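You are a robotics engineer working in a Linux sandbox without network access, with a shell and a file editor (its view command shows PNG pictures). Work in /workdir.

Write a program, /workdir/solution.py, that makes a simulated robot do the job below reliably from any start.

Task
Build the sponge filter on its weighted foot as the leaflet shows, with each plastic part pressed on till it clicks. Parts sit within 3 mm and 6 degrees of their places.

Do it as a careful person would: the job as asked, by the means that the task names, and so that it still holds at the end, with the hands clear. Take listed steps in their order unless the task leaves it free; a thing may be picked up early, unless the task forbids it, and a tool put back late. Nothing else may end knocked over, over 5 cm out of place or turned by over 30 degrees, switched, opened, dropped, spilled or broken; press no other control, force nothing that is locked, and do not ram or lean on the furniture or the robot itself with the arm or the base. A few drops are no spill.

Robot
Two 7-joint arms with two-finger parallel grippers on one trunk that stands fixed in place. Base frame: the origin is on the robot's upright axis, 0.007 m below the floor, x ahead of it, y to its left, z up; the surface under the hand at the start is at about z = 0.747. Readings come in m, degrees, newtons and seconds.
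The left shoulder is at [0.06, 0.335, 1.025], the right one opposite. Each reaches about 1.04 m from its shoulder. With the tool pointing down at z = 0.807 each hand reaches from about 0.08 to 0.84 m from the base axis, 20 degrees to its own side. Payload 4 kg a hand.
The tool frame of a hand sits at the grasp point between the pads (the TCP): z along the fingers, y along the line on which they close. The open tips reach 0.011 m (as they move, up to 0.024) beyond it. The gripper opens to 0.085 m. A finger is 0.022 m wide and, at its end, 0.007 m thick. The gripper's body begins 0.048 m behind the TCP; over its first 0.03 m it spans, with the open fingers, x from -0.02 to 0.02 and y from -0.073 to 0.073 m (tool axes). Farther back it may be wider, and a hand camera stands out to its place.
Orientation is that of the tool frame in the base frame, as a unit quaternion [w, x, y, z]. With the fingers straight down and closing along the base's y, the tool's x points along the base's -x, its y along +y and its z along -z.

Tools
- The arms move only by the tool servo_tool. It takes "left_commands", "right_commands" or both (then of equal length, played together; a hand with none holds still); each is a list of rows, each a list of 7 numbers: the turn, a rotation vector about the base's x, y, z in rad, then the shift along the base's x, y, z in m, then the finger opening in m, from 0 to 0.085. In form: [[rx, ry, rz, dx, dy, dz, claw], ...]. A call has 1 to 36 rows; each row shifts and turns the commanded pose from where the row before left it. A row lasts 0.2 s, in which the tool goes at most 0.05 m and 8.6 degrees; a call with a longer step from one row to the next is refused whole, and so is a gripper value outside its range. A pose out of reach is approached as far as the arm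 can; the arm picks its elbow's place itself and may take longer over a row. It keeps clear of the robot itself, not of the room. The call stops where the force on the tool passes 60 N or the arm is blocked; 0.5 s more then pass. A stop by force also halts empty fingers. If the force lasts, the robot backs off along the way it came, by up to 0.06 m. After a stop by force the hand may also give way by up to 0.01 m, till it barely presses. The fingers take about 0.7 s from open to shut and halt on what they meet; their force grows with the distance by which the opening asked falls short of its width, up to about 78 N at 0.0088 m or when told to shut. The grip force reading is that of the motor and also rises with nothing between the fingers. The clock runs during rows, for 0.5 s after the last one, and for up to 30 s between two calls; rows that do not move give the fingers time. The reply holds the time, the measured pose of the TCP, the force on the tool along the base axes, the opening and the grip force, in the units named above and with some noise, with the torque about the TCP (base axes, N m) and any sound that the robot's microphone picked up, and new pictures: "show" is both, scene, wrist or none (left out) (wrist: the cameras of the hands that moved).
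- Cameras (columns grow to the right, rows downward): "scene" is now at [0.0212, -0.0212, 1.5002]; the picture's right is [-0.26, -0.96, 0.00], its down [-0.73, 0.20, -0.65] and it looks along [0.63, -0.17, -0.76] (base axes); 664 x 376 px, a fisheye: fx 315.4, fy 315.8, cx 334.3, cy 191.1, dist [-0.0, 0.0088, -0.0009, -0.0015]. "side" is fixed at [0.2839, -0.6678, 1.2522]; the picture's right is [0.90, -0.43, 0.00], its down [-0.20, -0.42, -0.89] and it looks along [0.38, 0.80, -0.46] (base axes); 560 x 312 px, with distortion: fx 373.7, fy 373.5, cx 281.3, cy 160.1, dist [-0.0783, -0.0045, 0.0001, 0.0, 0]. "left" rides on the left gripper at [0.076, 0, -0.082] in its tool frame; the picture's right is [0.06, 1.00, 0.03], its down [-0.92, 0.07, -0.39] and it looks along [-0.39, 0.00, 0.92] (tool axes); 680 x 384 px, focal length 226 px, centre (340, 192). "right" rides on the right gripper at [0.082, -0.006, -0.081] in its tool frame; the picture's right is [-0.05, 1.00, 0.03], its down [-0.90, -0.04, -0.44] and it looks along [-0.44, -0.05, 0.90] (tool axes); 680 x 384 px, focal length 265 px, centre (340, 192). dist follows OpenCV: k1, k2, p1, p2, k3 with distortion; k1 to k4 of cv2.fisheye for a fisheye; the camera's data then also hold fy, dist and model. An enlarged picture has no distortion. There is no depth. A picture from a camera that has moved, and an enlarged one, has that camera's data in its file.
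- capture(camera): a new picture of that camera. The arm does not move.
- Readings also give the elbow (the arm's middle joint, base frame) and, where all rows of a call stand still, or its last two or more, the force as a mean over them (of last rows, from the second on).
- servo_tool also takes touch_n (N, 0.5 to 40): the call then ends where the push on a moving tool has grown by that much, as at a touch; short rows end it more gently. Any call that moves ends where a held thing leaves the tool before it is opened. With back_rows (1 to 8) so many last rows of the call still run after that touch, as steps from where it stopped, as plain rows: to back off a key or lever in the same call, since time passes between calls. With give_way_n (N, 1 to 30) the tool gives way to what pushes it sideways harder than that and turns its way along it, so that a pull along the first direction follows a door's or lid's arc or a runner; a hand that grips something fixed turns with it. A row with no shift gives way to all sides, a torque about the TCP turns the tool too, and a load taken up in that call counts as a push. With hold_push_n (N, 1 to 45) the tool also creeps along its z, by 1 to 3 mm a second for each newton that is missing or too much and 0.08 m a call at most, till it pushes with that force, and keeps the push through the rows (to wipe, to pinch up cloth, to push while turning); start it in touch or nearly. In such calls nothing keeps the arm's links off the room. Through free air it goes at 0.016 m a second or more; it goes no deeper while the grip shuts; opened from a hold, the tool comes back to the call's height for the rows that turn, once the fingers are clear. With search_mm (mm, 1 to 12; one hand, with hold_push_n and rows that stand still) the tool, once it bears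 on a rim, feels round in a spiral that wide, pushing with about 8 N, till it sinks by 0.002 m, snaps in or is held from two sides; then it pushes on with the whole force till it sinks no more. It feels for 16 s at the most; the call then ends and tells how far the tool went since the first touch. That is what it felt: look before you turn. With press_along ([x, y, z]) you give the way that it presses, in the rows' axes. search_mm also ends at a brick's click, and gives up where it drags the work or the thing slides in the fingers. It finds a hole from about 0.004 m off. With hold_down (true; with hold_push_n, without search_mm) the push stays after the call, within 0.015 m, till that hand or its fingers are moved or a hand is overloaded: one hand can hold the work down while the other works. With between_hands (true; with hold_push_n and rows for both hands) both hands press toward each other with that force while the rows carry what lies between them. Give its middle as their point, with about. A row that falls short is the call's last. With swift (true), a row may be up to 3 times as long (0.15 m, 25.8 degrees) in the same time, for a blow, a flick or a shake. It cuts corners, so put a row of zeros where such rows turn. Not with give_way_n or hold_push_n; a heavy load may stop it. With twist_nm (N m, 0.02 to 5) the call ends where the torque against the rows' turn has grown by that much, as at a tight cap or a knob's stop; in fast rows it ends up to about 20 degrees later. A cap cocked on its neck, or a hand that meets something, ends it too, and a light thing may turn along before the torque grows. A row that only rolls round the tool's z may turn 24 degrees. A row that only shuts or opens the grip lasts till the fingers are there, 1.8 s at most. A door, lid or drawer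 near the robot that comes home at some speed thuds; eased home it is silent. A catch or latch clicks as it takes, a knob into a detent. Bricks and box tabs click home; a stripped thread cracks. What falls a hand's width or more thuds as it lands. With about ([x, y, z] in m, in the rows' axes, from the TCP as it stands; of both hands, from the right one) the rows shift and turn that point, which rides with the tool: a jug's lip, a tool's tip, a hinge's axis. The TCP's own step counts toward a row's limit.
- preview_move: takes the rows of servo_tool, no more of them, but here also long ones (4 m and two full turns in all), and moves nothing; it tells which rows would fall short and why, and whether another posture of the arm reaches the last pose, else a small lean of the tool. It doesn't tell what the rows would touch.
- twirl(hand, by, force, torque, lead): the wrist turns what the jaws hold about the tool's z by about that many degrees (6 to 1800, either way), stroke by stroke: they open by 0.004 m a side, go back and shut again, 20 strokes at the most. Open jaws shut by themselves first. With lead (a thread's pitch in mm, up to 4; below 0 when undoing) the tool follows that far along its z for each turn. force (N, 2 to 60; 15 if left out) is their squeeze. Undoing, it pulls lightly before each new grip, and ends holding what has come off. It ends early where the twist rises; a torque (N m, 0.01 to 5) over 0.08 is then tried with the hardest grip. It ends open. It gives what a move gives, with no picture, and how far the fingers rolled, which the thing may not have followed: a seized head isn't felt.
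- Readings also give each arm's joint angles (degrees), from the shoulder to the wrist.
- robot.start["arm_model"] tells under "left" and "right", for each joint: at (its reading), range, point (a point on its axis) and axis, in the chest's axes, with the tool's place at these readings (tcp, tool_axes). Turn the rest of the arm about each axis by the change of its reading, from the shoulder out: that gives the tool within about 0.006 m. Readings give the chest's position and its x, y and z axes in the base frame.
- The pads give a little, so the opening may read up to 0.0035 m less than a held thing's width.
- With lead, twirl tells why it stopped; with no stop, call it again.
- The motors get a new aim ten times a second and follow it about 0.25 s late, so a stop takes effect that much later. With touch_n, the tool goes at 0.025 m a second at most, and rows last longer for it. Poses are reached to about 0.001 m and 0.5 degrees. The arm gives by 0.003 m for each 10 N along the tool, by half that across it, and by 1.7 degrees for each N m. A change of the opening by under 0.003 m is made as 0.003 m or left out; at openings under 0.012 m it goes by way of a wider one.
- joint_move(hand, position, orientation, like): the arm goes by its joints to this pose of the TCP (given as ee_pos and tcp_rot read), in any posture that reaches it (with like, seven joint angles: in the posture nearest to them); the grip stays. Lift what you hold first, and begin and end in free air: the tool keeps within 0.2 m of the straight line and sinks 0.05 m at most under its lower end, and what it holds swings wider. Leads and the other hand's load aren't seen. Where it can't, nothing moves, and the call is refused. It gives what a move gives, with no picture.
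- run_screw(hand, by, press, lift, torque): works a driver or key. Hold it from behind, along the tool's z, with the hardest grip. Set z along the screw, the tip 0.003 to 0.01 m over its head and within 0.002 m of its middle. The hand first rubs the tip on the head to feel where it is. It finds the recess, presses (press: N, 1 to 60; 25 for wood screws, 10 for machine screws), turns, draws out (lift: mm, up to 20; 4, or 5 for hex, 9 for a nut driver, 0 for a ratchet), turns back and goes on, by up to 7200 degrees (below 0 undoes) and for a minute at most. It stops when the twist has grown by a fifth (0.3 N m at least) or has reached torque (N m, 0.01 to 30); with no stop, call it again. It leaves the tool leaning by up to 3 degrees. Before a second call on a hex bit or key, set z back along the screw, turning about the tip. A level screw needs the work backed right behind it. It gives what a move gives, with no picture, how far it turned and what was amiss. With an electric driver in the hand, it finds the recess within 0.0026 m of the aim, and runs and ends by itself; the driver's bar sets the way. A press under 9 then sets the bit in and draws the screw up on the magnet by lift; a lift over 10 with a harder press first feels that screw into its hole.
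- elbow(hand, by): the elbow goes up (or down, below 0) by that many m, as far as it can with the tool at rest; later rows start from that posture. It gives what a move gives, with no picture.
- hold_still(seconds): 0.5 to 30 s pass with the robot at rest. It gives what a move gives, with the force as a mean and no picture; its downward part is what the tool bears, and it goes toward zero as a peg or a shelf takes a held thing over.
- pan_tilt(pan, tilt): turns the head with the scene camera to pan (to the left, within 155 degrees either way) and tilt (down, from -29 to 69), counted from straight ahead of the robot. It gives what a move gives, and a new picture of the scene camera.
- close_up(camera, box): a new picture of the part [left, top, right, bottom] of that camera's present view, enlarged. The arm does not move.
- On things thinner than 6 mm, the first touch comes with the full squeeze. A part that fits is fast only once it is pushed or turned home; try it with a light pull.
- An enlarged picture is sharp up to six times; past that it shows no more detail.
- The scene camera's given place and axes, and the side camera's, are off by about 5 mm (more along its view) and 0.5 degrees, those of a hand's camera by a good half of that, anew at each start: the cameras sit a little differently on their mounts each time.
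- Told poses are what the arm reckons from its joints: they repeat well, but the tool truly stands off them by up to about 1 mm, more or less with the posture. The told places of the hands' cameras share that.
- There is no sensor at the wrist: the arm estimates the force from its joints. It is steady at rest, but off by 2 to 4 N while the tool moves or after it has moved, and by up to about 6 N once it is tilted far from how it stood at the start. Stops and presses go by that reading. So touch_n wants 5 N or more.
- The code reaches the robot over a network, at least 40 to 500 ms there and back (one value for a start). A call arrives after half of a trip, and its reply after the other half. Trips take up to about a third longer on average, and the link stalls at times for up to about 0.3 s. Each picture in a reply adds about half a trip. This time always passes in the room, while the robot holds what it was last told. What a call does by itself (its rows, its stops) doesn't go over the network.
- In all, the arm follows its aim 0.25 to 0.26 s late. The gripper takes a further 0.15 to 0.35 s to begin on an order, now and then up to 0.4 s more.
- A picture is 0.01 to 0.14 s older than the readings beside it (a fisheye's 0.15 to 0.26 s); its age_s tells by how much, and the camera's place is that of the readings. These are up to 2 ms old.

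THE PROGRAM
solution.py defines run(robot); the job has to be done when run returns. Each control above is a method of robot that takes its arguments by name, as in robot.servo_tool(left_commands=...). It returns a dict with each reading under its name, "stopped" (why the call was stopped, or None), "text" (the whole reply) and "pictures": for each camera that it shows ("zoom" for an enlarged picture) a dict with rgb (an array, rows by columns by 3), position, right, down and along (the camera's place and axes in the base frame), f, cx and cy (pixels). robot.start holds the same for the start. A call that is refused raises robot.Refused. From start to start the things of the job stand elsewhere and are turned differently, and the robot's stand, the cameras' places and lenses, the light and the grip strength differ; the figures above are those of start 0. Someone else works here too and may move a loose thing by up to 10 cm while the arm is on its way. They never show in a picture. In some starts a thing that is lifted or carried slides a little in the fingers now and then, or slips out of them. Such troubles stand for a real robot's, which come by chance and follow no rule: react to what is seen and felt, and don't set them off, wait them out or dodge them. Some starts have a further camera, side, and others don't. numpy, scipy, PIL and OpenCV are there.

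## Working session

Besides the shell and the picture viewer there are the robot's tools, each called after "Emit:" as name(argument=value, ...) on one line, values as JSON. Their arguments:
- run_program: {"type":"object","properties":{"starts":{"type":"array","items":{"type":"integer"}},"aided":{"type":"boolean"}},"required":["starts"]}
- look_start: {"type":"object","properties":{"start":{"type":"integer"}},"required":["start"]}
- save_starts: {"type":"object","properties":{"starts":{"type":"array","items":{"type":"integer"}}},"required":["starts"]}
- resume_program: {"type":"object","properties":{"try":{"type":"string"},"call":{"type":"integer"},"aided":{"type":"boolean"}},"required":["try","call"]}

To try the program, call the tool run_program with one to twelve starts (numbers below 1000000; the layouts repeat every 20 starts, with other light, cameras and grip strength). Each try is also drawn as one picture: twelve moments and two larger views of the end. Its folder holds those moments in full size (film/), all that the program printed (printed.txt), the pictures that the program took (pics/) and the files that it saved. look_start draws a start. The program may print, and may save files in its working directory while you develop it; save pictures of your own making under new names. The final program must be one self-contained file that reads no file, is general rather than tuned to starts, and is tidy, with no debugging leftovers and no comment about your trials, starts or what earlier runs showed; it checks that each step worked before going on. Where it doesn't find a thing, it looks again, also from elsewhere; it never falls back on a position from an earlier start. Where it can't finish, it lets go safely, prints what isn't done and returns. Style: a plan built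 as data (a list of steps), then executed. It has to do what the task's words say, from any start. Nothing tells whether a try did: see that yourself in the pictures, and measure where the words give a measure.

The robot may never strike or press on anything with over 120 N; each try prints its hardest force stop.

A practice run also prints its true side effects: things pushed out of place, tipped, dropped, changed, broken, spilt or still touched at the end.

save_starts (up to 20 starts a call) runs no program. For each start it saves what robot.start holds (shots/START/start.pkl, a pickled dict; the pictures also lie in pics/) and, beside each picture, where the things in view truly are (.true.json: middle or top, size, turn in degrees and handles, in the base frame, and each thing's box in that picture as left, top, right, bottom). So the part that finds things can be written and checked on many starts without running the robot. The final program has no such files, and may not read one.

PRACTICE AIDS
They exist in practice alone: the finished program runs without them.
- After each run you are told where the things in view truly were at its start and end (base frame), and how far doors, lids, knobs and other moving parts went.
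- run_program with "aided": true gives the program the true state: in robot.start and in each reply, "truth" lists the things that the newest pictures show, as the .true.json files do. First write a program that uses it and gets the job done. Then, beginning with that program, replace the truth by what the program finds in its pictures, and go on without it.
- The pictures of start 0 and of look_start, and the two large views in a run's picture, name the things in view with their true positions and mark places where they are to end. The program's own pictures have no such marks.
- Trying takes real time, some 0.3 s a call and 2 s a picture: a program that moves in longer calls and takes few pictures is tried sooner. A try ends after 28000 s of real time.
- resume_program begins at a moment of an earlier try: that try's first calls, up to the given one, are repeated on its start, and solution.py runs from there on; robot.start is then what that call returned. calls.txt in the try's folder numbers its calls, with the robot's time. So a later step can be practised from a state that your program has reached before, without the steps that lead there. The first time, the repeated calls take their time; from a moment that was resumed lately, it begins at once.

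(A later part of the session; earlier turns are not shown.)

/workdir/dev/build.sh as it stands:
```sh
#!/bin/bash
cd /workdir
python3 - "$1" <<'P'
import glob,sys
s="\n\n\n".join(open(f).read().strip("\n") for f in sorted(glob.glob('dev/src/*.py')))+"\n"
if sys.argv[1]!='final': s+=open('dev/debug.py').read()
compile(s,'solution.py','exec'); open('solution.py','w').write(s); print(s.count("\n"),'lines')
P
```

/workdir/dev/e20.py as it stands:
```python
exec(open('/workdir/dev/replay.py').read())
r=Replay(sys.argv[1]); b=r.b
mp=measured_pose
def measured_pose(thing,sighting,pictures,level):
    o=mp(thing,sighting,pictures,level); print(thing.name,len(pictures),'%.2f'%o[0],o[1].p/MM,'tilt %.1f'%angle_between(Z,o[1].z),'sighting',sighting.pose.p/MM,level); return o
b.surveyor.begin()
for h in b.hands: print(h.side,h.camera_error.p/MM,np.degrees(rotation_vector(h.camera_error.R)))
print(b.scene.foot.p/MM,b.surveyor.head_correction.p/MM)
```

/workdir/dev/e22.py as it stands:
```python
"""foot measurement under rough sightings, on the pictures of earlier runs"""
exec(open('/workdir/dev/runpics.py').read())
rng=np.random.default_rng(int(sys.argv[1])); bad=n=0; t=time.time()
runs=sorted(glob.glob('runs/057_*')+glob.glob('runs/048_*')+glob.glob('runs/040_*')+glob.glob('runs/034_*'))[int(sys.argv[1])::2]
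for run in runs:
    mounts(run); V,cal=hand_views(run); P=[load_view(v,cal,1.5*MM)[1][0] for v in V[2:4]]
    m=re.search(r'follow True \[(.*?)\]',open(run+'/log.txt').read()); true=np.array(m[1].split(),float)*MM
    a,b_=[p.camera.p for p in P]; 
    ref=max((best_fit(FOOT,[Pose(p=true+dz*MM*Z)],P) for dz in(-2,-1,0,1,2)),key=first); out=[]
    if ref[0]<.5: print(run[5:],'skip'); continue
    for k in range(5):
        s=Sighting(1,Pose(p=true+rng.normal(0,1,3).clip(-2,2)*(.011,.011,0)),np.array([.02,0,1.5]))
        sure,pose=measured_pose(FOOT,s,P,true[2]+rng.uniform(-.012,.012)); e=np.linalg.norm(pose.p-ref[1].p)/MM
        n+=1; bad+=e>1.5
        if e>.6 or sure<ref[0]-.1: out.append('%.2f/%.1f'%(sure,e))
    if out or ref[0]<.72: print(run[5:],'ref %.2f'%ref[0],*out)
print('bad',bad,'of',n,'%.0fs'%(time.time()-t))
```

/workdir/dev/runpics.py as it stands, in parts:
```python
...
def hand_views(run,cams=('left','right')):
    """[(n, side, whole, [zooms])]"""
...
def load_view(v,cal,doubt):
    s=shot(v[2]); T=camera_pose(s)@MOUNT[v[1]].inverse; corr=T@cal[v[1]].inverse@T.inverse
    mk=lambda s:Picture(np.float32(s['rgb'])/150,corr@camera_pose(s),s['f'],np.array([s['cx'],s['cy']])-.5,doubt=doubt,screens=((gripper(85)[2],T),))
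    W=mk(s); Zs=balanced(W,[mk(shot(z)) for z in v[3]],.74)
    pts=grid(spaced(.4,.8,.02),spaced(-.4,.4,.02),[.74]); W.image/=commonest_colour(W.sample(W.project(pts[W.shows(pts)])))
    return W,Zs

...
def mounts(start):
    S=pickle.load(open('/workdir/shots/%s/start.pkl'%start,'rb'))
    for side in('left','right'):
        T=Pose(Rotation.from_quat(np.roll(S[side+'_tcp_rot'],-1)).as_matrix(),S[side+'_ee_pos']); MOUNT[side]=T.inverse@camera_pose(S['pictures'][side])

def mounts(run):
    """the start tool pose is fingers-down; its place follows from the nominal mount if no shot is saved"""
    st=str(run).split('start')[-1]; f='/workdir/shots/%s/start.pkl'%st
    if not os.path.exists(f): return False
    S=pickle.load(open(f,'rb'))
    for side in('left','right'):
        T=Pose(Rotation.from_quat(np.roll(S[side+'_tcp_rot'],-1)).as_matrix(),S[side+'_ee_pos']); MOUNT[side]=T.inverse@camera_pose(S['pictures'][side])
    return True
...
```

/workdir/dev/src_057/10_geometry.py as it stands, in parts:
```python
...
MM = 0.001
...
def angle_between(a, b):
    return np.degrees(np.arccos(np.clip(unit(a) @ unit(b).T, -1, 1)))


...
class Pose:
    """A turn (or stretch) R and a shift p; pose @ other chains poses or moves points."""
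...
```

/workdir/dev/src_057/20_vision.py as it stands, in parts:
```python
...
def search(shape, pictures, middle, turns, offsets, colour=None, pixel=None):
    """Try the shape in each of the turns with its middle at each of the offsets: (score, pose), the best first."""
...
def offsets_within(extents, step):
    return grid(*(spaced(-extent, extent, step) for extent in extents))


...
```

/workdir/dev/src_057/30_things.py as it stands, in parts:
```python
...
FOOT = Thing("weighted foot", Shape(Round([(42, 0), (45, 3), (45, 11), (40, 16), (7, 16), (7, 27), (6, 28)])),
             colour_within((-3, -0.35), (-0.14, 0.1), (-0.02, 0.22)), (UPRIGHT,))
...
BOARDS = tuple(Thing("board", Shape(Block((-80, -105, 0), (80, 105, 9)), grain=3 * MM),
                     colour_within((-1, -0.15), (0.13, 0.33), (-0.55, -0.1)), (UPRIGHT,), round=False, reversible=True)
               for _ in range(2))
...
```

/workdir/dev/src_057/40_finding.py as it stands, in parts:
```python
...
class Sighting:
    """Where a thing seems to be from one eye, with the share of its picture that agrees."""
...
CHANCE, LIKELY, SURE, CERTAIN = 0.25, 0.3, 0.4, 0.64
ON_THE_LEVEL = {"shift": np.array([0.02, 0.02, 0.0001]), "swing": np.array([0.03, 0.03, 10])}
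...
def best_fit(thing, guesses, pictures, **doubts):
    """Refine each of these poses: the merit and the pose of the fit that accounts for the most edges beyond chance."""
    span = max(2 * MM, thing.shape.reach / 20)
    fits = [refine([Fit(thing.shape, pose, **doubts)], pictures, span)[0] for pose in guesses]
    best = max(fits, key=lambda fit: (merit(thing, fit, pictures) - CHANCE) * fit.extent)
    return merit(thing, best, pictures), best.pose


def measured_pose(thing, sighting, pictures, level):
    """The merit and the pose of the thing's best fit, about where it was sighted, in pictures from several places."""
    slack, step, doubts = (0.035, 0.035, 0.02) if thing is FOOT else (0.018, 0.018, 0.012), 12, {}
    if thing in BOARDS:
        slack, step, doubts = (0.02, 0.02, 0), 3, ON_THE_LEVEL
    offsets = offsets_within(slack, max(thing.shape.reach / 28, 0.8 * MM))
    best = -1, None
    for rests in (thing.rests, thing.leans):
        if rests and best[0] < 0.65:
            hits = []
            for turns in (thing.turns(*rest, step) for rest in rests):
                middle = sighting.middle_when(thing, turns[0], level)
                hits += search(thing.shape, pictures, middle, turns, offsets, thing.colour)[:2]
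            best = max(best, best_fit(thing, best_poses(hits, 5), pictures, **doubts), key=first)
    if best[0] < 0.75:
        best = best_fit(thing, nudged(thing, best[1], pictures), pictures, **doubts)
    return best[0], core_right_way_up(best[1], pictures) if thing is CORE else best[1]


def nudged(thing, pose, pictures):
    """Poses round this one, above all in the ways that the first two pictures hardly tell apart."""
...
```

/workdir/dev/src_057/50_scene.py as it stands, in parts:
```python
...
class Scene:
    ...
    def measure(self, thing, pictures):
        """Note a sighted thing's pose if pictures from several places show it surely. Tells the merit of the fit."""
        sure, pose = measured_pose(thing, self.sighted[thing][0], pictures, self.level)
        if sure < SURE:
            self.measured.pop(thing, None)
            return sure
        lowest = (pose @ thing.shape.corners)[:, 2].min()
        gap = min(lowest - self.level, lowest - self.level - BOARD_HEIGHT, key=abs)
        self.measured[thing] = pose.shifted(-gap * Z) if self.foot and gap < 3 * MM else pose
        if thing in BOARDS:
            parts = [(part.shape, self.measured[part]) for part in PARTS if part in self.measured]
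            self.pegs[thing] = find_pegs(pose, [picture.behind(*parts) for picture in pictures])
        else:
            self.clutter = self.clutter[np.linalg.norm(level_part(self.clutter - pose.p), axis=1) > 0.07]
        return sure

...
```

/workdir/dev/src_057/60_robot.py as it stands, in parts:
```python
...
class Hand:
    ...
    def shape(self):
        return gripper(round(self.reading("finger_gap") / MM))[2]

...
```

```bash
cd /workdir && cat dev/src/90_building.py
```

```text
# ---------------------------------------------------------------- building

ATTEMPTS = 8
TURN_OVERS = 3
HOVER = 4 * MM
ENTRY = 5 * MM
HOME_WITHIN = 2.5 * MM
GENTLE_FORCE, CLICK_FORCE = 10, 50
PULL_FORCE, HOLD_FORCE = 60, 47


class Builder:
    def __init__(self, robot):
        self.link, self.scene = Link(robot), Scene()
        self.hands = left, right = [Hand(self.link, self.scene, side) for side in ("left", "right")]
        left.other, right.other = right, left
        self.surveyor = Surveyor(self.link, self.scene, self.hands)
        self.tried, self.turn_overs = [], 0

    def persist(self, action):
        """Do the action; after a setback, free the hands and try it anew."""
        for attempts_left in reversed(range(ATTEMPTS)):
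            try:
                return action()
            except Setback as setback:
                print(f"Setback: {setback}.")
                self.free_hands()
                if not attempts_left:
                    raise

    def free_hands(self):
        for hand in self.hands:
            with suppress(Setback):
                if hand.load:
                    hand.glide(hand.raised(hand.pose))
                    self.set_down(hand, hand.load.source)
            with suppress(Setback):
                if hand.load:
                    hand.feel_down_to(hand.pose.shifted((self.scene.level - hand.pose.p[2]) * Z))
                    self.let_go(hand)
                hand.glide(hand.raised(hand.pose))

    def withdraw(self):
        for hand in self.hands * 2:
            with suppress(Setback):
                hand.park()

    def perform(self, step):
        """Put the step's part on, and see and hear that it is home. Tells whether it is.

        If it sits home and yet won't click, and the part under it could be on by its wrong end, it is taken off
        again, so that the step before can be done anew.
        """
        scene, part, clicks, onlooker = self.scene, step.part, None, None

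        def attempt():
            nonlocal clicks, onlooker
            pose = onlooker and Watcher(scene, onlooker, step).inspect()
            if pose is None:
                grasp = self.turn_over(step) if part is scene.socket else self.fetch(step)
                clicks, onlooker = self.link.clicks, grasp.hand.other
                pose = self.mount(step, grasp)
            for pushes_left in reversed(range(3)):
                if pose is None:
                    raise Setback(f"the {part.name} is not on the filter")
                scene.measured[part] = scene.foot @ pose
                seated, clicked = pose.p[2] < step.seat + HOME_WITHIN, self.link.clicks > clicks
                if not clicked and (angle_between(Z, pose.z) > 7 or np.linalg.norm(level_part(pose.p)) > 4 * MM):
                    self.move_aside([part])
                    raise Setback(f"the {part.name} sat askew on the filter")
                if seated and (clicked or not step.clicks):
                    scene.add(step, pose)
                    return True
                if pushes_left:
                    pose = self.push(step, pose)
            if not (seated and scene.socket.reversible and self.turn_overs < TURN_OVERS):
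                raise Setback(f"the {part.name} does not go home")
            self.move_aside([part])
            self.turn_overs += 1
            return False

        return self.persist(attempt)

    # into the hand

    def mounting_grasp(self, step, hands, poses, slants=MOUNTING_SLANTS, pull=0):
        seats = [self.scene.foot @ Pose(turn(Z, yaw), step.seat * Z) for yaw in range(0, 360, 10)]
        return plan_grasp(self.scene, hands, step.part, poses, slants, lambda pose: seats,
                          step.mouth - step.seat + 0.03, self.tried, pull)

    def fetch(self, step):
        """Take the part in a grasp with which it can be put on. Where there is none, first make room."""
        scene, part = self.scene, step.part
        for _ in range(3):
            self.surveyor.locate(part)
            if grasp := self.mounting_grasp(step, self.hands, alike_poses(part, scene.measured[part])):
                self.pick(grasp)
                return grasp
            self.move_aside([part, *scene.neighbours(part, 0.06)])
        raise Setback(f"there is no way to take the {part.name}")

    def move_aside(self, parts):
        """Set the first of these parts that can be taken down on a free spot."""
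        scene = self.scene
        spots = scene.free_spots()
        for part in filter(scene.measured.get, parts):
            def goals_from(pose):
                tilt = angle_between(Z, pose.z)
                rests = [rest[0] for rest in part.rests] + [180] * part.reversible
                R = pose.tilted_to(min(rests, key=lambda rest: abs(rest - tilt)))
                return [part.shape.centred(turn(Z, yaw) @ R, spot + (part.shape.rest_height(R) + MM) * Z)
                        for spot in spots for yaw in range(0, 360, 30)]

            poses = alike_poses(part, scene.measured[part])
            if grasp := plan_grasp(scene, self.hands, part, poses, ANY_SLANTS, goals_from, 0.06, self.tried):
                self.pick(grasp)
                grasp.hand.load.source = grasp.goal
                return self.set_down(grasp.hand, grasp.goal)
        raise Setback(f"there is no room to take the {parts[0].name}")

    def take_hold(self, grasp, posture=None):
        hand, part, tool = grasp.hand, grasp.part, grasp.tool
        self.tried.append(grasp)
        hand.grip(grasp.opening)
        rise = hand.raised(tool).p - tool.p
        hand.travel(tool.shifted(rise), posture)
        pose = self.surveyor.look_again(hand, part, grasp.pose)
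        hand.glide((pose @ grasp.hold).shifted(rise))
        if not hand.feel_down_to(pose @ grasp.hold):
            raise Setback(f"something is in the way to the {part.name}")
        pose = self.surveyor.look_again(hand, part, pose)
        if not hand.is_at(pose @ grasp.hold, 6 * MM):
            raise Setback(f"the {part.name} is not between the fingers")
        hand.glide(Pose(hand.pose.R, pose @ grasp.hold.p))
        hand.close_on(part, grasp.width)
        hand.load = Load(part, grasp.hold.inverse, grasp.width, grasp.opening, hand.pose @ grasp.hold.inverse)

    def pick(self, grasp):
        hand = grasp.hand
        hand.other.park()
        self.take_hold(grasp)
        self.scene.forget(grasp.part)
        hand.glide(hand.raised(hand.pose))
        hand.check_load()

    def turn_over(self, step):
        """Pull the step's part off the filter, which the other hand holds down, to put it on by its other end.

        The nearer arm pulls, with its elbow out to the side: that way two joints of its shoulder share the load.
        """
        scene, part = self.scene, step.part
        hand = self.surveyor.hand_for(scene.foot.p)
        hand.park()
        Watcher(scene, hand.other, step)
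        poses = [scene.foot @ scene.built[part] @ part.end_for_end @ Pose(turn(Z, spin)) for spin in range(0, 15, 3)]
        hand.arm.swivel = 65 * hand.outward
        try:
            grasp = self.mounting_grasp(step, [hand], poses, TURNING_SLANTS, PULL_FORCE)
            if grasp is None:
                raise Setback(f"there is no way to turn the {part.name} over")
            point = self.steady(hand.other, scene.fast[-2], heading_of(grasp.tool.z))
            self.take_hold(grasp, hand.arm.strong_posture(grasp.tool, PULL_FORCE)[1])
            hand.pull_off(point, PULL_FORCE, HOLD_FORCE)
            if hand.load:
                scene.remove_socket()
        finally:
            hand.arm.swivel = 0
            if hand.other.load:
                self.let_go(hand.other, 0.08)
        if not hand.load:
            raise Setback(f"the {part.name} does not come off")
        return grasp

    def steady(self, hand, part, across):
        """Take a part of the filter with a level hand, from across this heading. Gives the point between the pads."""
        pinch, pose = part.pinches[0], self.scene.foot @ self.scene.built[part]
        point, gap = pose @ ((pinch.low + pinch.high + 3) / 2 * MM * Z), pinch.width + 20
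        turns = [pointing(across - apart * hand.outward, 90) for apart in range(95, 180, 10)]
        _, tool, posture = self.pressing_stance([hand], turns, gap, point, 0.012 * Z, HOLD_FORCE)
        hand.grip(gap * MM)
        hand.travel(hand.raised(tool), posture)
        if not hand.feel_down_to(tool):
            raise Setback(f"something is in the way to the {part.name}")
        hand.grip(0)
        hand.load = Load(part, tool.inverse @ pose, pinch.width * MM, gap * MM, pose)
        return point

    def set_down(self, hand, pose):
        tool = pose @ hand.load.pose.inverse
        hand.travel(hand.raised(tool))
        hand.feel_down_to(tool)
        self.scene.measured[hand.load.part] = hand.pose @ hand.load.pose
        self.let_go(hand)

    def let_go(self, hand, back=0.045):
        """Open the fingers and draw them back from the part, then up."""
        opening, hand.load = hand.load.opening, None
        hand.grip(opening)
        hand.glide(hand.pose.shifted(0.005 * Z - back * hand.pose.z))
        hand.glide(hand.raised(hand.pose))

    # from the hand onto the filter

    def approach(self, step, hand, tool, posture=None):
        """Bring the hand into free air over this pose at the filter. Gives the other hand as its watcher."""
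        way = [tool.shifted(height * Z) @ hand.points() for height in (step.seat - step.mouth, 0, 0.05)]
        hand.travel(hand.raised(tool), posture)
        return Watcher(self.scene, hand.other, step, heading_of(forward_of(tool)), way)

    def mount(self, step, grasp):
        """Put the held part on and press it home. Gives its pose on the foot as it is then seen."""
        hand, scene = grasp.hand, self.scene
        for attempts_left in reversed(range(4)):
            try:
                watcher = self.enter(step, hand, grasp.goal.R)
                break
            except Setback:
                if not (hand.load and attempts_left):
                    raise
                hand.glide(hand.raised(hand.pose))
        end = (hand.pose @ hand.load.pose).p
        depth = end[2] - scene.foot.p[2] - step.seat
        if step.clicks:
            hand.press(end, depth + 3 * MM, CLICK_FORCE, clench=True)
        else:
            hand.press(end, depth - 0.5 * MM, GENTLE_FORCE)
        scene.measured[step.part] = hand.pose @ hand.load.pose
        self.let_go(hand)
        return watcher.inspect()

    def enter(self, step, hand, R):
        """Bring the part, turned by R, in line with the filter and start it on. Gives the watcher."""
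        scene = self.scene

        def over():
            return Pose(R, scene.foot.p + (step.mouth + HOVER) * Z) @ hand.load.pose.inverse

        watcher = self.approach(step, hand, over())
        watcher.measure_load()
        home = over().shifted((step.seat - step.mouth) * Z)
        skin = gripper(round(hand.load.width / MM))[2].skin
        if scene.relief().clearance(skin @ home.R.T, home.p, 0)[0] < 0 or hand.arm.strain(home) == np.inf:
            raise Setback(f"the {step.part.name} has slid too far in the fingers")
        hand.glide(over().shifted(5 * MM * Z))
        for within in spaced(0.7 * MM, 1.6 * MM, 0.2 * MM):
            hand.glide(over())
            end = watcher.measure_load()
            in_line = np.linalg.norm(level_part(end)) < within and hand.is_at(over(), 2.5 * MM)
            if in_line or not hand.is_at(over(), 6 * MM):
                break
        if not in_line:
            raise Setback(f"the {step.part.name} does not come in line with the filter")
        clicks = self.link.clicks
        height = end[2] - hand.press(hand.pose @ hand.load.pose.p, end[2] + ENTRY, GENTLE_FORCE)
        if step.part.soft:
            height = watcher.measure_load()[2]
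        if (height > -ENTRY / 2 and self.link.clicks == clicks) or turn_between(hand.pose, over()) > 6:
            raise Setback(f"the {step.part.name} catches on the rim")
        return watcher

    def pressing_stance(self, hands, turns, gap, point, contact, force):
        """The hand, the tool's pose and the posture that best press this contact on the tool down on the point."""
        relief, body = self.scene.relief(), gripper(gap)[1].skin
        tools = [Pose(R, point - R @ contact) for R in turns]
        stances = [(*hand.arm.strong_posture(tool, -force), hand, tool) for hand in hands for tool in tools
                   if relief.clearance(body @ tool.R.T, tool.p, 8)[0] > 6 * MM
                   and hand.arm.strain(tool.shifted(0.04 * Z)) < np.inf]
        strain, posture, hand, tool = min(stances, key=first, default=(np.inf, None, None, None))
        if strain == np.inf:
            raise Setback("there is no room for the hand at the filter")
        return hand, tool, posture

    def push(self, step, pose):
        """Push the part down from above, a ring on both sides of the core. Gives its pose as it is then seen."""
        top = self.scene.foot @ pose @ (step.part.shape.height * Z)
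        gap, slant, inset = (32, 60, 0) if step.part in RINGS else (0, 90, 0.015)
        force = CLICK_FORCE if step.clicks else GENTLE_FORCE
        contact = np.array([-0.011, 0, finger_reach(gap * MM) - inset])
        turns = [pointing(heading, slant) for heading in range(-90, 91, 10)]
        hand, tool, posture = self.pressing_stance(self.hands, turns, gap, top + HOVER * Z, contact, force)
        hand.grip(gap * MM)
        watcher = self.approach(step, hand, tool, posture)
        hand.travel(hand.raised(tool), posture)
        hand.feel_down_to(tool)
        hand.press(top, HOVER + pose.p[2] - step.seat + 5 * MM, force)
        hand.glide(hand.raised(hand.pose))
        return watcher.inspect()


def run(robot):
    builder, plan, done = Builder(robot), build_plan(RINGS), 0
    try:
        plan = build_plan(builder.persist(builder.surveyor.begin))
        while done < len(plan):
            name = plan[done].part.name
            if builder.perform(plan[done]):
                print(f"The {name} is home.")
                done += 1
            else:
                print(f"The {name} does not click; the part under it is turned over.")
                done -= 1
        print("The sponge filter is built.")
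    except Setback as setback:
        print(f"Stopped, as {setback}. Not done: {', '.join(step.part.name for step in plan[done:])}.")
    builder.withdraw()
```

```bash
cd /workdir && cp -r dev/src dev/src_058 && cat dev/src/10_geometry.py | sed -n 1,120p && grep -n "FOOT" dev/src/30_things.py && cat dev/runpics.py
```

```text
"""Builds the sponge filter on its weighted foot, as the leaflet shows.

The plan is a list of steps (build_plan). For each step the part is found from the head and measured with a hand's
camera. One hand takes it and brings it in line with the filter while the other looks on. It is then pressed home, and
counts as done once it is seen in its place and, if it is a plastic part, was heard to click.
"""

import copy
import itertools
from contextlib import suppress
from dataclasses import dataclass, field, replace
from functools import cache, cached_property
from operator import attrgetter, itemgetter

import cv2
import numpy as np
from scipy.linalg import block_diag
from scipy.sparse.csgraph import dijkstra
from scipy.spatial import KDTree
from scipy.spatial.transform import Rotation

MM = 0.001
X, Y, Z = np.eye(3)
first = itemgetter(0)


# ---------------------------------------------------------------- geometry

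def unit(v):
    v = np.asarray(v, float)
    return v / np.maximum(np.linalg.norm(v, axis=-1, keepdims=True), 1e-12)


def turn(axis, degrees):
    return cv2.Rodrigues(np.radians(degrees) * np.asarray(axis, float))[0]


def rotation_vector(R):
    return Rotation.from_matrix(R).as_rotvec()


def pointing(heading, tilt, roll=0):
    """The turn of a tool that points this far up from straight down; unrolled, it has its camera on top."""
    return turn(Z, heading) @ turn(Y, -tilt) @ turn(X, 180) @ turn(Z, roll)


def angle_between(a, b):
    return np.degrees(np.arccos(np.clip(unit(a) @ unit(b).T, -1, 1)))


def turn_between(a, b):
    return np.degrees(np.arccos(np.clip(((a.R * b.R).sum() - 1) / 2, -1, 1)))


def heading_of(v):
    return np.degrees(np.arctan2(v[1], v[0]))


def level_part(v):
    return v * (1, 1, 0)


def grid(*axes):
    return np.stack(np.meshgrid(*axes, indexing="ij"), -1).reshape(-1, len(axes))


def spaced(a, b, step):
    """Values or points from a to b, both included, at most step apart."""
    return np.linspace(a, b, int(np.ceil(np.linalg.norm(np.subtract(b, a)) / step)) + 1)


def thinned(items, count):
    return items[np.linspace(0, len(items) - 1, min(count, len(items))).astype(int)]


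def circle(radius, z, count):
    a = np.arange(count) * 2 * np.pi / count
    return np.c_[radius * np.cos(a), radius * np.sin(a), np.full(count, z)]


class Pose:
    """A turn (or stretch) R and a shift p; pose @ other chains poses or moves points."""

    def __init__(self, R=None, p=(0, 0, 0)):
        self.R = np.eye(3) if R is None else np.asarray(R, float)
        self.p = np.asarray(p, float)
        self.x, self.y, self.z = self.R.T

    def __matmul__(self, other):
        if isinstance(other, Pose):
            return Pose(self.R @ other.R, self.R @ other.p + self.p)
        return np.asarray(other) @ self.R.T + self.p

    @cached_property
    def inverse(self):
        back = cv2.invert(self.R)[1]
        return Pose(back, -back @ self.p)

    def shifted(self, by):
        return Pose(self.R, self.p + by)

    def turned(self, R, about):
        return Pose(R @ self.R, R @ (self.p - about) + about)

    def way_to(self, other):
        """The rotation vector and the shift that lead to the other pose."""
        return np.r_[rotation_vector(other.R @ self.R.T), other.p - self.p]

    def toward(self, other, share):
        way = self.way_to(other) * share
        return Pose(cv2.Rodrigues(way[:3])[0] @ self.R, self.p + way[3:])

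    def tilted_to(self, tilt):
        """Its turn, changed by the least that sets its z at this angle from the vertical."""
        return turn(unit(np.cross(Z, self.z)), tilt - angle_between(Z, self.z)) @ self.R


class Round:
    """A solid of revolution. Its outline runs upward as (radius, height) in mm; marks are circles on its faces."""

62:FOOT = Thing("weighted foot", Shape(Round([(42, 0), (45, 3), (45, 11), (40, 16), (7, 16), (7, 27), (6, 28)])),
92:PARTS = FOOT, COARSE, FINE, CERAMIC, CORE, CAP, SPOUT, TUBE, STONE, INLET
exec(open('/workdir/dev/fake.py').read())
import json,re
_r,_b,_=fake(); MOUNT={h.side:h.mount for h in _b.hands}
def calib(run):
    out={}
    for l in open(run+'/log.txt'):
        m=re.match(r'.*calib (\w+) \[(.*)\] \[(.*)\]',l)
        if m: out[m[1]]=Pose(Rotation.from_rotvec(np.radians(np.array(m[3].split(),float))).as_matrix(),np.array(m[2].split(),float)*MM)
    return out
def shot(path):
    d=json.load(open(path+'.json')); d['rgb']=cv2.imread(path+'.png')[...,::-1]; return d
def hand_views(run,cams=('left','right')):
    """[(n, side, whole, [zooms])]"""
    cal=calib(run); out=[]
    for f in sorted(glob.glob(run+'/pics/*.png'),key=lambda f:int(os.path.basename(f).split('_')[0])):
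        n,k=os.path.basename(f)[:-4].split('_')
        if n=='000': continue
        if k=='zoom': out[-1][3].append(f[:-4])
        else: out.append((n,k,f[:-4],[]))
    return [v for v in out if v[1] in cams],cal
def load_view(v,cal,doubt):
    s=shot(v[2]); T=camera_pose(s)@MOUNT[v[1]].inverse; corr=T@cal[v[1]].inverse@T.inverse
    mk=lambda s:Picture(np.float32(s['rgb'])/150,corr@camera_pose(s),s['f'],np.array([s['cx'],s['cy']])-.5,doubt=doubt,screens=((gripper(85)[2],T),))
    W=mk(s); Zs=balanced(W,[mk(shot(z)) for z in v[3]],.74)
    pts=grid(spaced(.4,.8,.02),spaced(-.4,.4,.02),[.74]); W.image/=commonest_colour(W.sample(W.project(pts[W.shows(pts)])))
    return W,Zs

def head_map(v,level):
    mk=lambda s:Picture(np.float32(s['rgb'])/150,camera_pose(s),s['f'],np.array([s['cx'],s['cy']])-.5,fisheye=s['dist'] if s.get('model')=='fisheye' else None,doubt=.0007)
    return TableMap(balanced(mk(shot(v[2])),[mk(shot(z)) for z in v[3]],level),level)

def mounts(start):
    S=pickle.load(open('/workdir/shots/%s/start.pkl'%start,'rb'))
    for side in('left','right'):
        T=Pose(Rotation.from_quat(np.roll(S[side+'_tcp_rot'],-1)).as_matrix(),S[side+'_ee_pos']); MOUNT[side]=T.inverse@camera_pose(S['pictures'][side])

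def mounts(run):
    """the start tool pose is fingers-down; its place follows from the nominal mount if no shot is saved"""
    st=str(run).split('start')[-1]; f='/workdir/shots/%s/start.pkl'%st
    if not os.path.exists(f): return False
    S=pickle.load(open(f,'rb'))
    for side in('left','right'):
        T=Pose(Rotation.from_quat(np.roll(S[side+'_tcp_rot'],-1)).as_matrix(),S[side+'_ee_pos']); MOUNT[side]=T.inverse@camera_pose(S['pictures'][side])
    return True
def timed_views(run):
    """views with the robot's time of their last close-up"""
    V,cal=hand_views(run,('left','right','scene')); ts=[]
    for l in open(run+'/calls.txt'):
        w=l.split()
        if len(w)<4: continue
        if w[3] in('capture','pan_tilt'): ts.append(float(w[1]))
        if w[3]=='close_up': ts[-1]=float(w[1])
    assert len(ts)==len(V),(len(ts),len(V))
    return V,np.array(ts),cal
def events(run,kind):
    """(time, part, gap, foot, rel, true, tilt, line) of each 'held' or 'INSPECT' line"""
    part=None;gap=0;foot=None
    for l in open(run+'/log.txt'):
        if '=====' in l: part=[p for p in PARTS if p.name in l][0]
        if 'check gap' in l: gap=float(l.split()[3])
        if m:=re.match(r'.*follow True \[(.*?)\]',l): foot=np.array(m[1].split(),float)*MM
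        if m:=re.match(r' *([\d.]+) +'+kind+r' .*?rel \[(.*?)\] TRUE\[(.*?)\] (\d+)',l):
            yield float(m[1]),part,gap,foot,np.array(m[2].split(),float)*MM,np.array(m[3].split(),float)*MM,int(m[4]),l
```

```bash
cd /workdir && cat dev/src/30_things.py
```

```text
# ---------------------------------------------------------------- the things of the job and the plan

@dataclass
class Pinch:
    """A hold for the pads: across this width, anywhere from low to high on the frame's z (all in mm)."""

    width: float
    low: float
    high: float
    azimuths: range = range(0, 360, 15)
    frame: Pose = Pose()


def by_the_ends(length):
    return Pinch(length, -4, 4, range(0, 360, 180), Pose(np.c_[-Y, Z, -X], Z * length * MM / 2))


@dataclass(eq=False)
class Thing:
    """Rests are the (tilt, spin) in which it can lie on a level; leans are those that an edge or a fall may add.

    Squeeze is by how much the opening asked falls short of its width when it is carried.
    """

    name: str
    shape: Shape
    colour: object
    rests: tuple
    leans: tuple = ()
    pinches: tuple = ()
    squeeze: float = 7 * MM
    round: bool = True
    reversible: bool = False
    soft: bool = False

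    def turns(self, tilt, spin, step=12):
        if self.round:
            step /= max(np.sin(np.radians(tilt)), 1e-3)
        circuit = 180 if self.reversible and tilt % 90 == 0 else 360
        return [turn(Z, yaw) @ turn(Y, tilt) @ turn(Z, spin) for yaw in np.arange(0, circuit, step)]

    @property
    def end_for_end(self):
        return Pose().turned(turn(X, 180), self.shape.middle)

    def forms(self, across, squash):
        """How it may look when squashed in this direction by this share of its width: a soft thing goes oval."""
        ovals = [Pose(np.eye(3) - share * squash * np.outer(across, across)) for share in (1, 0.5) if self.soft]
        return [*(replace(self, shape=Shape(*self.shape.pieces_at(oval))) for oval in ovals), self]


def ring(name, height, colour, **traits):
    shape = Shape(Round([(28.5, 0), (28.5, height)], [(13, 0), (13, height)]))
    return Thing(name, shape, colour, (UPRIGHT, LYING), ((15, 0),), (Pinch(57, 1, height - 1), by_the_ends(height)),
                 reversible=True, **traits)


UPRIGHT, LYING, UPSIDE_DOWN = (0, 0), (90, 0), (180, 0)
DARK = colour_within((-3, -0.7), (-0.14, 0.14), (-0.1, 0.22))
GREEN = colour_within((-2, -0.2), (-1.3, -0.25), (-0.9, -0.1))

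FOOT = Thing("weighted foot", Shape(Round([(42, 0), (45, 3), (45, 11), (40, 16), (7, 16), (7, 27), (6, 28)])),
             colour_within((-3, -0.35), (-0.14, 0.1), (-0.02, 0.22)), (UPRIGHT,))
CORE = Thing("slotted core", Shape(Round([(10.8, 0), (10.8, 99.2), (10, 100)], [(8, 0), (8, 100)])),
             GREEN, (UPRIGHT, LYING), pinches=(Pinch(21.6, 45, 98),))
CERAMIC = ring("ceramic ring", 20, colour_within((-0.3, 0.6), (0.02, 0.13), (-0.26, -0.09)))
COARSE = ring("coarse sponge", 36, colour_within((-2, 0), (-1.5, -0.4), (0.5, 1.2)), squeeze=2.9 * MM, soft=True)
FINE = ring("fine sponge", 28, DARK, squeeze=2.9 * MM, soft=True)
STONE = Thing("air stone", Shape(Round([(5, 0), (6, 1), (6, 29), (5, 30)])),
              colour_within((-1.2, 0.4), (-0.7, -0.28), (0.16, 0.44)), (UPRIGHT, LYING), ((72, 0),),
              (Pinch(12, 8, 29), by_the_ends(30)), reversible=True)
CAP = Thing("sponge cap",
            Shape(Round([(23, 0), (23, 4), (15, 4), (15, 29), (12, 32), (7.5, 32), (7.5, 41), (6.5, 42)], [(5.5, 42)])),
            GREEN, (UPRIGHT, (108, 0)), ((15, 0), (88, 0), (128, 0), UPSIDE_DOWN), (Pinch(30, 6, 29),),
            squeeze=11 * MM, soft=True)
TUBE = Thing("lift tube", Shape(Round([(10, 0), (10, 56)], [(8.5, 0), (8.5, 56)])),
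             colour_within((-0.8, 0.4), (-0.55, -0.17), (-0.4, -0.06)), (LYING, UPRIGHT), ((76, 0),),
             (Pinch(20, 8, 54), by_the_ends(56)), reversible=True)
SPOUT = Thing("outlet spout",
              Shape(Round([(13.5, 0), (13.5, 29.4), (11, 32), (4, 32), (4, 39), (3, 40)], [(11.5, 0)]),
                    Round([(7.75, 5), (7.75, 28.1)], [(5.75, 28.1)], Pose(turn(Y, 90), 20 * MM * Z))),
              DARK, ((90, 79), (90, -79), UPRIGHT),
              ((110, 80), (110, -80), (130, 75), (130, -75), (70, 80), (70, -80), (90, 180), (40, 0), (150, 0)),
              (Pinch(41.6, 14, 26, range(90, 360, 180), Pose(p=7.3 * MM * X)), Pinch(27, 1, 28), by_the_ends(40)),
              round=False)
INLET = Thing("air inlet",
              Shape(Round([(8, 0), (8, 13), (4, 15), (2.2, 15), (2.2, 20), (2.8, 20), (1.9, 26)], [(5.2, 0)])),
              colour_within((-2, 0.3), (0.5, 2), (-1.7, 0.5)), (LYING, UPRIGHT), ((70, 0), (115, 0)),
              (Pinch(16, 1, 13), by_the_ends(26)))
SPONGES = COARSE, FINE
RINGS = CERAMIC, *SPONGES
PARTS = FOOT, COARSE, FINE, CERAMIC, CORE, CAP, SPOUT, TUBE, STONE, INLET

BOARD_HEIGHT = 9 * MM
BOARDS = tuple(Thing("board", Shape(Block((-80, -105, 0), (80, 105, 9)), grain=3 * MM),
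                     colour_within((-1, -0.15), (0.13, 0.33), (-0.55, -0.1)), (UPRIGHT,), round=False, reversible=True)
               for _ in range(2))
PEGS = Shape(*(Round([(6.5, 9), (6.5, 17)], pose=Pose(p=(x, 0.073, 0))) for x in (-0.04, 0.04)))

LEAFLET = Shape(Block((-210, 0, 0), (210, 3, 300)), grain=5 * MM)
LEAFLET_LEAN = 28
PANELS = np.array([(x, 0, z) for z in (225, 138, 51) for x in (-150, -50, 50, 150)]) * MM
RING_PANELS = 3, 4, 5


@dataclass
class Step:
    """A part goes on from above: its lower end meets the filter at the mouth and is home at the seat.

    Both are heights over the foot's underside.
    """

    part: Thing
    mouth: float
    seat: float
    clicks: bool


def build_plan(rings):
    """The leaflet's steps, with the rings in this order."""
    ring_seats = 16 * MM + np.cumsum([0] + [part.shape.height for part in rings])
    return [
        Step(CORE, 28 * MM, 16 * MM, clicks=True),
        *(Step(part, 116 * MM, seat, clicks=False) for part, seat in zip(rings, ring_seats)),
        Step(STONE, 116 * MM, 98 * MM, clicks=False),
        Step(CAP, 128 * MM, 101 * MM, clicks=True),
        Step(TUBE, 143 * MM, 133 * MM, clicks=True),
        Step(SPOUT, 189 * MM, 179 * MM, clicks=True),
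        Step(INLET, 219 * MM, 211 * MM, clicks=True),
    ]
```

```bash
cd /workdir && cat dev/replay.py && cat dev/fake.py | head -40 && python3 - <<'E'
import sys
sys.path.insert(0,'/workdir/dev'); from ed import *
sub(40,'''    slack, step, doubts = (0.035, 0.035, 0.02) if thing is FOOT else (0.018, 0.018, 0.012), 12, {}
    if thing in BOARDS:
        slack, step, doubts = (0.02, 0.02, 0), 3, ON_THE_LEVEL
    offsets = offsets_within(slack, max(thing.shape.reach / 28, 0.8 * MM))
''','''    slack, step, doubts = (0.018, 0.018, 0.012), 12, {}
    if thing in BOARDS:
        slack, step, doubts = (0.02, 0.02, 0), 3, ON_THE_LEVEL
    starts = [0]
    if thing is FOOT:
        slack, starts = (0.008, 0.008, 0.008), offsets_within((0.03, 0.03, 0.015), 0.015)
    offsets = offsets_within(slack, max(thing.shape.reach / 28, 0.8 * MM))
''')
sub(40,'''                hits += search(thing.shape, pictures, middle, turns, offsets, thing.colour)[:2]
''','''                for start in starts:
                    hits += search(thing.shape, pictures, middle + start, turns, offsets, thing.colour)[:2]
''')
E
dev/build.sh final; (OMP_NUM_THREADS=1 python3 dev/e22.py 0 > /tmp/e22a.txt 2>&1 & OMP_NUM_THREADS=1 python3 dev/e22.py 1 > /tmp/e22b.txt 2>&1; wait); cat /tmp/e22a.txt /tmp/e22b.txt
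```

```text
"""Replay(run): a robot that serves a run's saved pictures in order"""
exec(open('/workdir/dev/fake.py').read())
import json
def shot(path):
    d=json.load(open(path+'.json')); d['rgb']=cv2.imread(path+'.png')[...,::-1]; return d
class Replay(FakeRobot):
    def __init__(s,run):
        s.start=pickle.load(open('/workdir/shots/%s/start.pkl'%run.split('start')[-1],'rb')); s.log=[]
        s.files=[f[:-4] for f in sorted(glob.glob(run+'/pics/*.png'),key=lambda f:int(os.path.basename(f).split('_')[0])) if '/000_' not in f]
        s.b=Builder(s); s.arms={h.side:h.arm for h in s.b.hands}; s.hands={h.side:h for h in s.b.hands}
    def next(s,kind):
        f=s.files.pop(0); assert f.endswith(kind),(f,kind); s.last=f; return {'pictures':{kind:shot(f)}}
    def joint_move(s,hand,position,orientation,like):
        r=s.put(hand,like); f=next((f for f in s.files if f.endswith(hand)),None)
        if f:
            T=camera_pose(json.load(open(f+'.json')))@s.hands[hand].mount.inverse
            if np.linalg.norm(T.p-position)<.004: r.update({hand+'_ee_pos':T.p,hand+'_tcp_rot':np.roll(Rotation.from_matrix(T.R).as_quat(),1)})
        return r
    def capture(s,camera): return s.next(camera)
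    def close_up(s,camera,box): return s.next('zoom')
    def pan_tilt(s,pan,tilt): return s.next('scene')
exec(open('/workdir/dev/dv.py').read())
np.set_printoptions(precision=1)
class FakeRobot:
    class Refused(Exception): pass
    def __init__(s): s.start=pickle.load(open('/workdir/shots/0/start.pkl','rb')); s.log=[]
    def put(s,side,joints):
        t=s.arms[side].stance(np.array(joints,float))[2]
        return {'stopped':None,side+'_joint angles':list(joints),side+'_ee_pos':t.p,side+'_tcp_rot':np.roll(Rotation.from_matrix(t.R).as_quat(),1)}
    def joint_move(s,hand,position,orientation,like): s.log.append((hand,np.round(np.array(position)*1000),np.round(like))); return s.put(hand,like)
    def servo_tool(s,**k):
        side=[h for h in('left','right') if h+'_commands' in k][0]; return {'stopped':None,side+'_finger_gap':k[side+'_commands'][-1][6]}
def fake(path=None):
    r=FakeRobot(); b=Builder(r); r.arms={h.side:h.arm for h in b.hands}; part=None
    for h in b.hands: b.link.readings.update(r.put(h.side,h.arm.posture(h.rest,0)))
    if path:
        st,k=pickle.load(open(path,'rb')); sc=b.scene; A=(*PARTS,*BOARDS); P=lambda p:p and Pose(*p); part=PARTS[k]
        sc.level,sc.bare,sc.clutter,sc.foot,sc.leaflet=st['level'],st['bare'],st['clutter'],P(st['foot']),P(st['leaflet'])
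        sc.built={A[k]:P(v) for k,v in st['built'].items()}; sc.measured={A[k]:P(v) for k,v in st['measured'].items()}
        sc.sighted={A[k]:[Sighting(1,P(v),np.array([.02,0,1.5]))] for k,v in st['sighted'].items()}; sc.pegs=dict(enumerate(P(v) for v in st['pegs']))
        sc.fast=[t for t in sc.built if t not in RINGS and t is not STONE]
    return r,b,part
2179 lines
040_start22 ref 0.64 0.84/1.0 0.55/3.7 0.67/0.7 0.81/0.9 0.65/1.2
057_start333 ref 0.72
bad 1 of 115 240s
034_start25 ref 0.71
048_start77 skip
057_start334 skip
bad 0 of 105 228s
```

```bash
cd /workdir && cat > dev/e23.py <<'E'
exec(open('/workdir/dev/runpics.py').read())
rng=np.random.default_rng(3)
run='runs/040_start22'
mounts(run); V,cal=hand_views(run); P=[load_view(v,cal,1.5*MM)[1][0] for v in V[2:4]]
print([v[3] for v in V[2:5]])
m=re.search(r'follow True \[(.*?)\]',open(run+'/log.txt').read()); true=np.array(m[1].split(),float)*MM
print(true/MM)
for k in range(8):
    s=Sighting(1,Pose(p=true+rng.normal(0,1,3).clip(-2,2)*(.011,.011,0)),np.array([.02,0,1.5]))
    t=time.time(); sure,pose=measured_pose(FOOT,s,P,true[2]+rng.uniform(-.012,.012))
    o='%.2f %s tilt %.1f %.1fs'%(sure,(pose.p-true)/MM,angle_between(Z,pose.z),time.time()-t)
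    for _ in range(2):
        sure,pose=best_fit(FOOT,nudged(FOOT,pose,P),P); o+=' | %.2f %s %.1f'%(sure,(pose.p-true)/MM,angle_between(Z,pose.z))
    print(o)
E
(OMP_NUM_THREADS=1 python3 dev/e23.py > /tmp/a.txt 2>&1 & OMP_NUM_THREADS=1 python3 dev/e20.py runs/058_start351 > /tmp/b.txt 2>&1; wait); cat /tmp/a.txt /tmp/b.txt
```

```text
[['runs/040_start22/pics/028_zoom'], ['runs/040_start22/pics/033_zoom'], ['runs/040_start22/pics/048_zoom']]
[679.8 109.8 736.7]
0.64 [-0.7 -0.7  1.3] tilt 0.5 3.6s | 0.82 [ 0.6 -0.9 -0.1] 0.2 | 0.82 [ 0.6 -0.9 -0.1] 0.2
0.65 [-0.6 -0.6  1.2] tilt 0.4 3.6s | 0.83 [ 0.6 -0.9 -0.1] 0.2 | 0.82 [ 0.6 -0.9 -0.1] 0.2
0.75 [ 0.6 -0.8 -0. ] tilt 0.2 3.6s | 0.79 [ 0.6 -0.8 -0.2] 0.2 | 0.79 [ 0.6 -0.8 -0.2] 0.2
0.78 [ 0.5 -0.9 -0. ] tilt 0.2 3.6s | 0.83 [ 0.6 -0.9 -0.1] 0.2 | 0.81 [ 0.6 -0.8 -0.1] 0.2
0.65 [-0.7 -0.6  1.3] tilt 0.4 3.4s | 0.83 [ 0.6 -0.9 -0.1] 0.2 | 0.82 [ 0.6 -0.9 -0.1] 0.2
0.64 [ 0.2 -0.3  0.5] tilt 0.3 3.6s | 0.64 [-0.6 -0.6  1.1] 0.4 | 0.83 [ 0.6 -0.9 -0.1] 0.2
0.78 [ 0.6 -1.  -0. ] tilt 0.3 3.4s | 0.82 [ 0.6 -0.9 -0.1] 0.2 | 0.80 [ 0.6 -0.8 -0.1] 0.2
0.75 [ 0.6 -1.   0.1] tilt 0.3 3.5s | 0.82 [ 0.6 -0.9 -0.1] 0.2 | 0.81 [ 0.6 -0.9 -0.1] 0.2
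weighted foot 2 0.84 [699.5  36.7 740.6] tilt 0.1 sighting [718.5  26.9 740. ] 0.74
Traceback (most recent call last):
  File "/workdir/dev/e20.py", line 6, in <module>
    b.surveyor.begin()
    ~~~~~~~~~~~~~~~~^^
  File "/workdir/dev/src/80_surveying.py", line 38, in begin
    picture = self.locate_leaflet()
  File "/workdir/dev/src/80_surveying.py", line 58, in locate_leaflet
    for view in self.views_ahead():
                ~~~~~~~~~~~~~~~~^^
  File "/workdir/dev/src/80_surveying.py", line 48, in views_ahead
    yield self.head_view()
          ~~~~~~~~~~~~~~^^
  File "/workdir/dev/src/80_surveying.py", line 44, in head_view
    return View(self.link, "scene", self.head_correction, self.scene.bare,
  File "/workdir/dev/src/60_robot.py", line 43, in __init__
    self.whole = whole = self.picture(link.call("capture", camera=camera)["pictures"][camera])
                                      ~~~~~~~~~^^^^^^^^^^^^^^^^^^^^^^^^^^
  File "/workdir/dev/src/60_robot.py", line 26, in call
    reply = getattr(self.robot, name)(**{key: np.asarray(value).tolist() for key, value in arguments.items()})
  File "<string>", line 19, in capture
  File "<string>", line 12, in next
AssertionError: ('runs/058_start351/pics/040_left', 'scene')
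```

```bash
cd /workdir && python3 - <<'E'
import sys
sys.path.insert(0,'/workdir/dev'); from ed import *
sub(40,'''    if best[0] < 0.75:
        best = best_fit(thing, nudged(thing, best[1], pictures), pictures, **doubts)
''','''    before = -1
    while before + 0.02 < best[0] < 0.75:
        before, best = best[0], best_fit(thing, nudged(thing, best[1], pictures), pictures, **doubts)
''')
sub(40,'''    slack, step, doubts = (0.018, 0.018, 0.012), 12, {}
    if thing in BOARDS:
        slack, step, doubts = (0.02, 0.02, 0), 3, ON_THE_LEVEL
    starts = [0]
    if thing is FOOT:
''','''    slack, starts, step, doubts = (0.018, 0.018, 0.012), [0], 12, {}
    if thing in BOARDS:
        slack, step, doubts = (0.02, 0.02, 0), 3, ON_THE_LEVEL
    elif thing is FOOT:
''')
sub(50,'''        if sure < SURE:
            self.measured.pop(thing, None)''','''        if sure < (0.5 if thing is FOOT else SURE):
            self.measured.pop(thing, None)''')
E
dev/build.sh final; python3 dev/unused.py; ls runs/058_start345/ runs/058_start345/film; ls runs/058_start345/pics | grep scene.png | tr '\n' ' '
```

```text
2179 lines
unused run 2164
unused local eye edges 174
2180 lines; over 120: 0 max 120
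['        def is_open(a, b):', '        if is_open(0, 1):', '            shut = next((leg for leg in zip(chain, chain[1:]) if not is_open(*leg)), None)']
runs/058_start345/:
calls.txt
film
film.png
pics
printed.txt
solution.py

runs/058_start345/film:
00_0s.png
01_45s.png
02_135s.png
03_216s.png
04_326s.png
05_608s.png
06_729s.png
07_967s.png
08_1176s.png
09_1380s.png
10_1750s.png
11_1895s.png
000_scene.png 013_scene.png 018_scene.png 021_scene.png 039_scene.png 042_scene.png 1030_scene.png 1108_scene.png 154_scene.png 252_scene.png 349_scene.png 452_scene.png 530_scene.png 634_scene.png 741_scene.png 
```

```bash
cd /workdir && python3 - <<'E'
import cv2,glob,os,numpy as np
rows=[]
for s in (345,352,358):
    fs=sorted(glob.glob(f'runs/058_start{s}/pics/*_scene.png'),key=lambda f:int(os.path.basename(f).split('_')[0]))
    print(s,[os.path.basename(f) for f in fs])
    fs=fs[1:7]+fs[-1:]
    ims=[]
    for f in fs:
        im=cv2.imread(f)[120:260,230:440]; im=cv2.resize(im,None,fx=1.3,fy=1.3,interpolation=cv2.INTER_CUBIC)
        cv2.putText(im,f'{s} '+os.path.basename(f)[:-10],(3,14),0,.5,(0,0,255),1); ims.append(im)
    rows.append(np.hstack(ims))
cv2.imwrite('/tmp/m_foot.png',np.vstack(rows))
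E
for s in 345 352 358; do head -5 runs/058_start$s/printed.txt; done
```

```text
345 ['000_scene.png', '013_scene.png', '018_scene.png', '021_scene.png', '039_scene.png', '042_scene.png', '154_scene.png', '252_scene.png', '349_scene.png', '452_scene.png', '530_scene.png', '634_scene.png', '741_scene.png', '1030_scene.png', '1108_scene.png']
352 ['000_scene.png', '013_scene.png', '017_scene.png', '020_scene.png', '037_scene.png', '054_scene.png', '057_scene.png', '179_scene.png', '267_scene.png', '367_scene.png', '462_scene.png', '541_scene.png', '637_scene.png', '719_scene.png', '798_scene.png']
358 ['000_scene.png', '014_scene.png', '019_scene.png', '022_scene.png', '040_scene.png', '058_scene.png', '061_scene.png', '154_scene.png', '245_scene.png', '354_scene.png', '448_scene.png', '525_scene.png', '614_scene.png', '713_scene.png', '957_scene.png', '1052_scene.png']
The slotted core is home.
The ceramic ring is home.
The coarse sponge is home.
The fine sponge is home.
The air stone is home.
The slotted core is home.
The ceramic ring is home.
The coarse sponge is home.
The fine sponge is home.
The air stone is home.
The slotted core is home.
The ceramic ring is home.
The coarse sponge is home.
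The fine sponge is home.
The air stone is home.
```

View /tmp/m_foot.png

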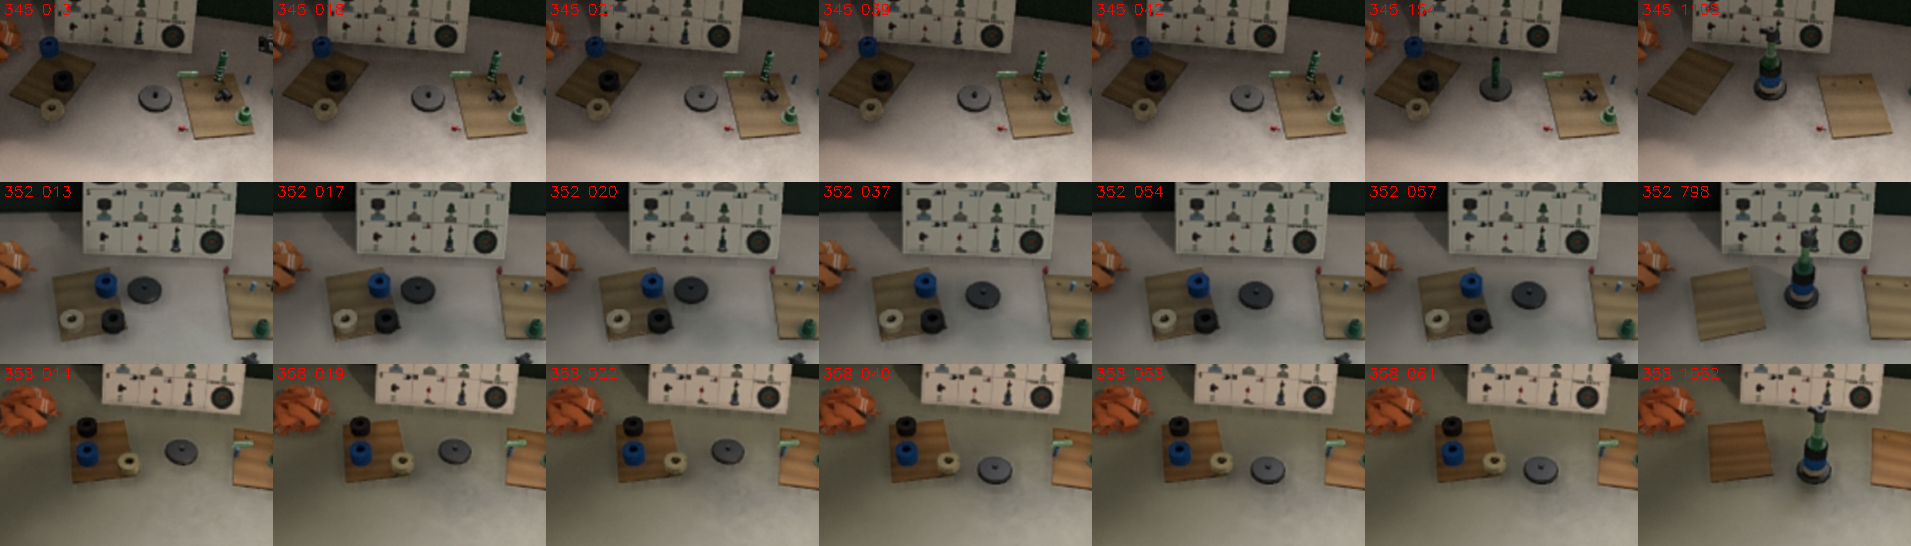

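```bash
cd /workdir && cp solution.py dev/final_059.py && (OMP_NUM_THREADS=1 python3 dev/e22.py 0 > /tmp/e22a.txt 2>&1 & OMP_NUM_THREADS=1 python3 dev/e22.py 1 > /tmp/e22b.txt 2>&1; wait); cat /tmp/e22a.txt /tmp/e22b.txt; df -h /workdir | tail -1
```

```text
040_start22 ref 0.64 0.84/1.0 0.76/0.9 0.81/0.9 0.82/1.0
057_start333 ref 0.72
bad 0 of 115 254s
034_start25 ref 0.71
048_start77 skip
057_start334 skip
bad 0 of 105 237s
/dev/vda        252G   20G   62G  25% /
```

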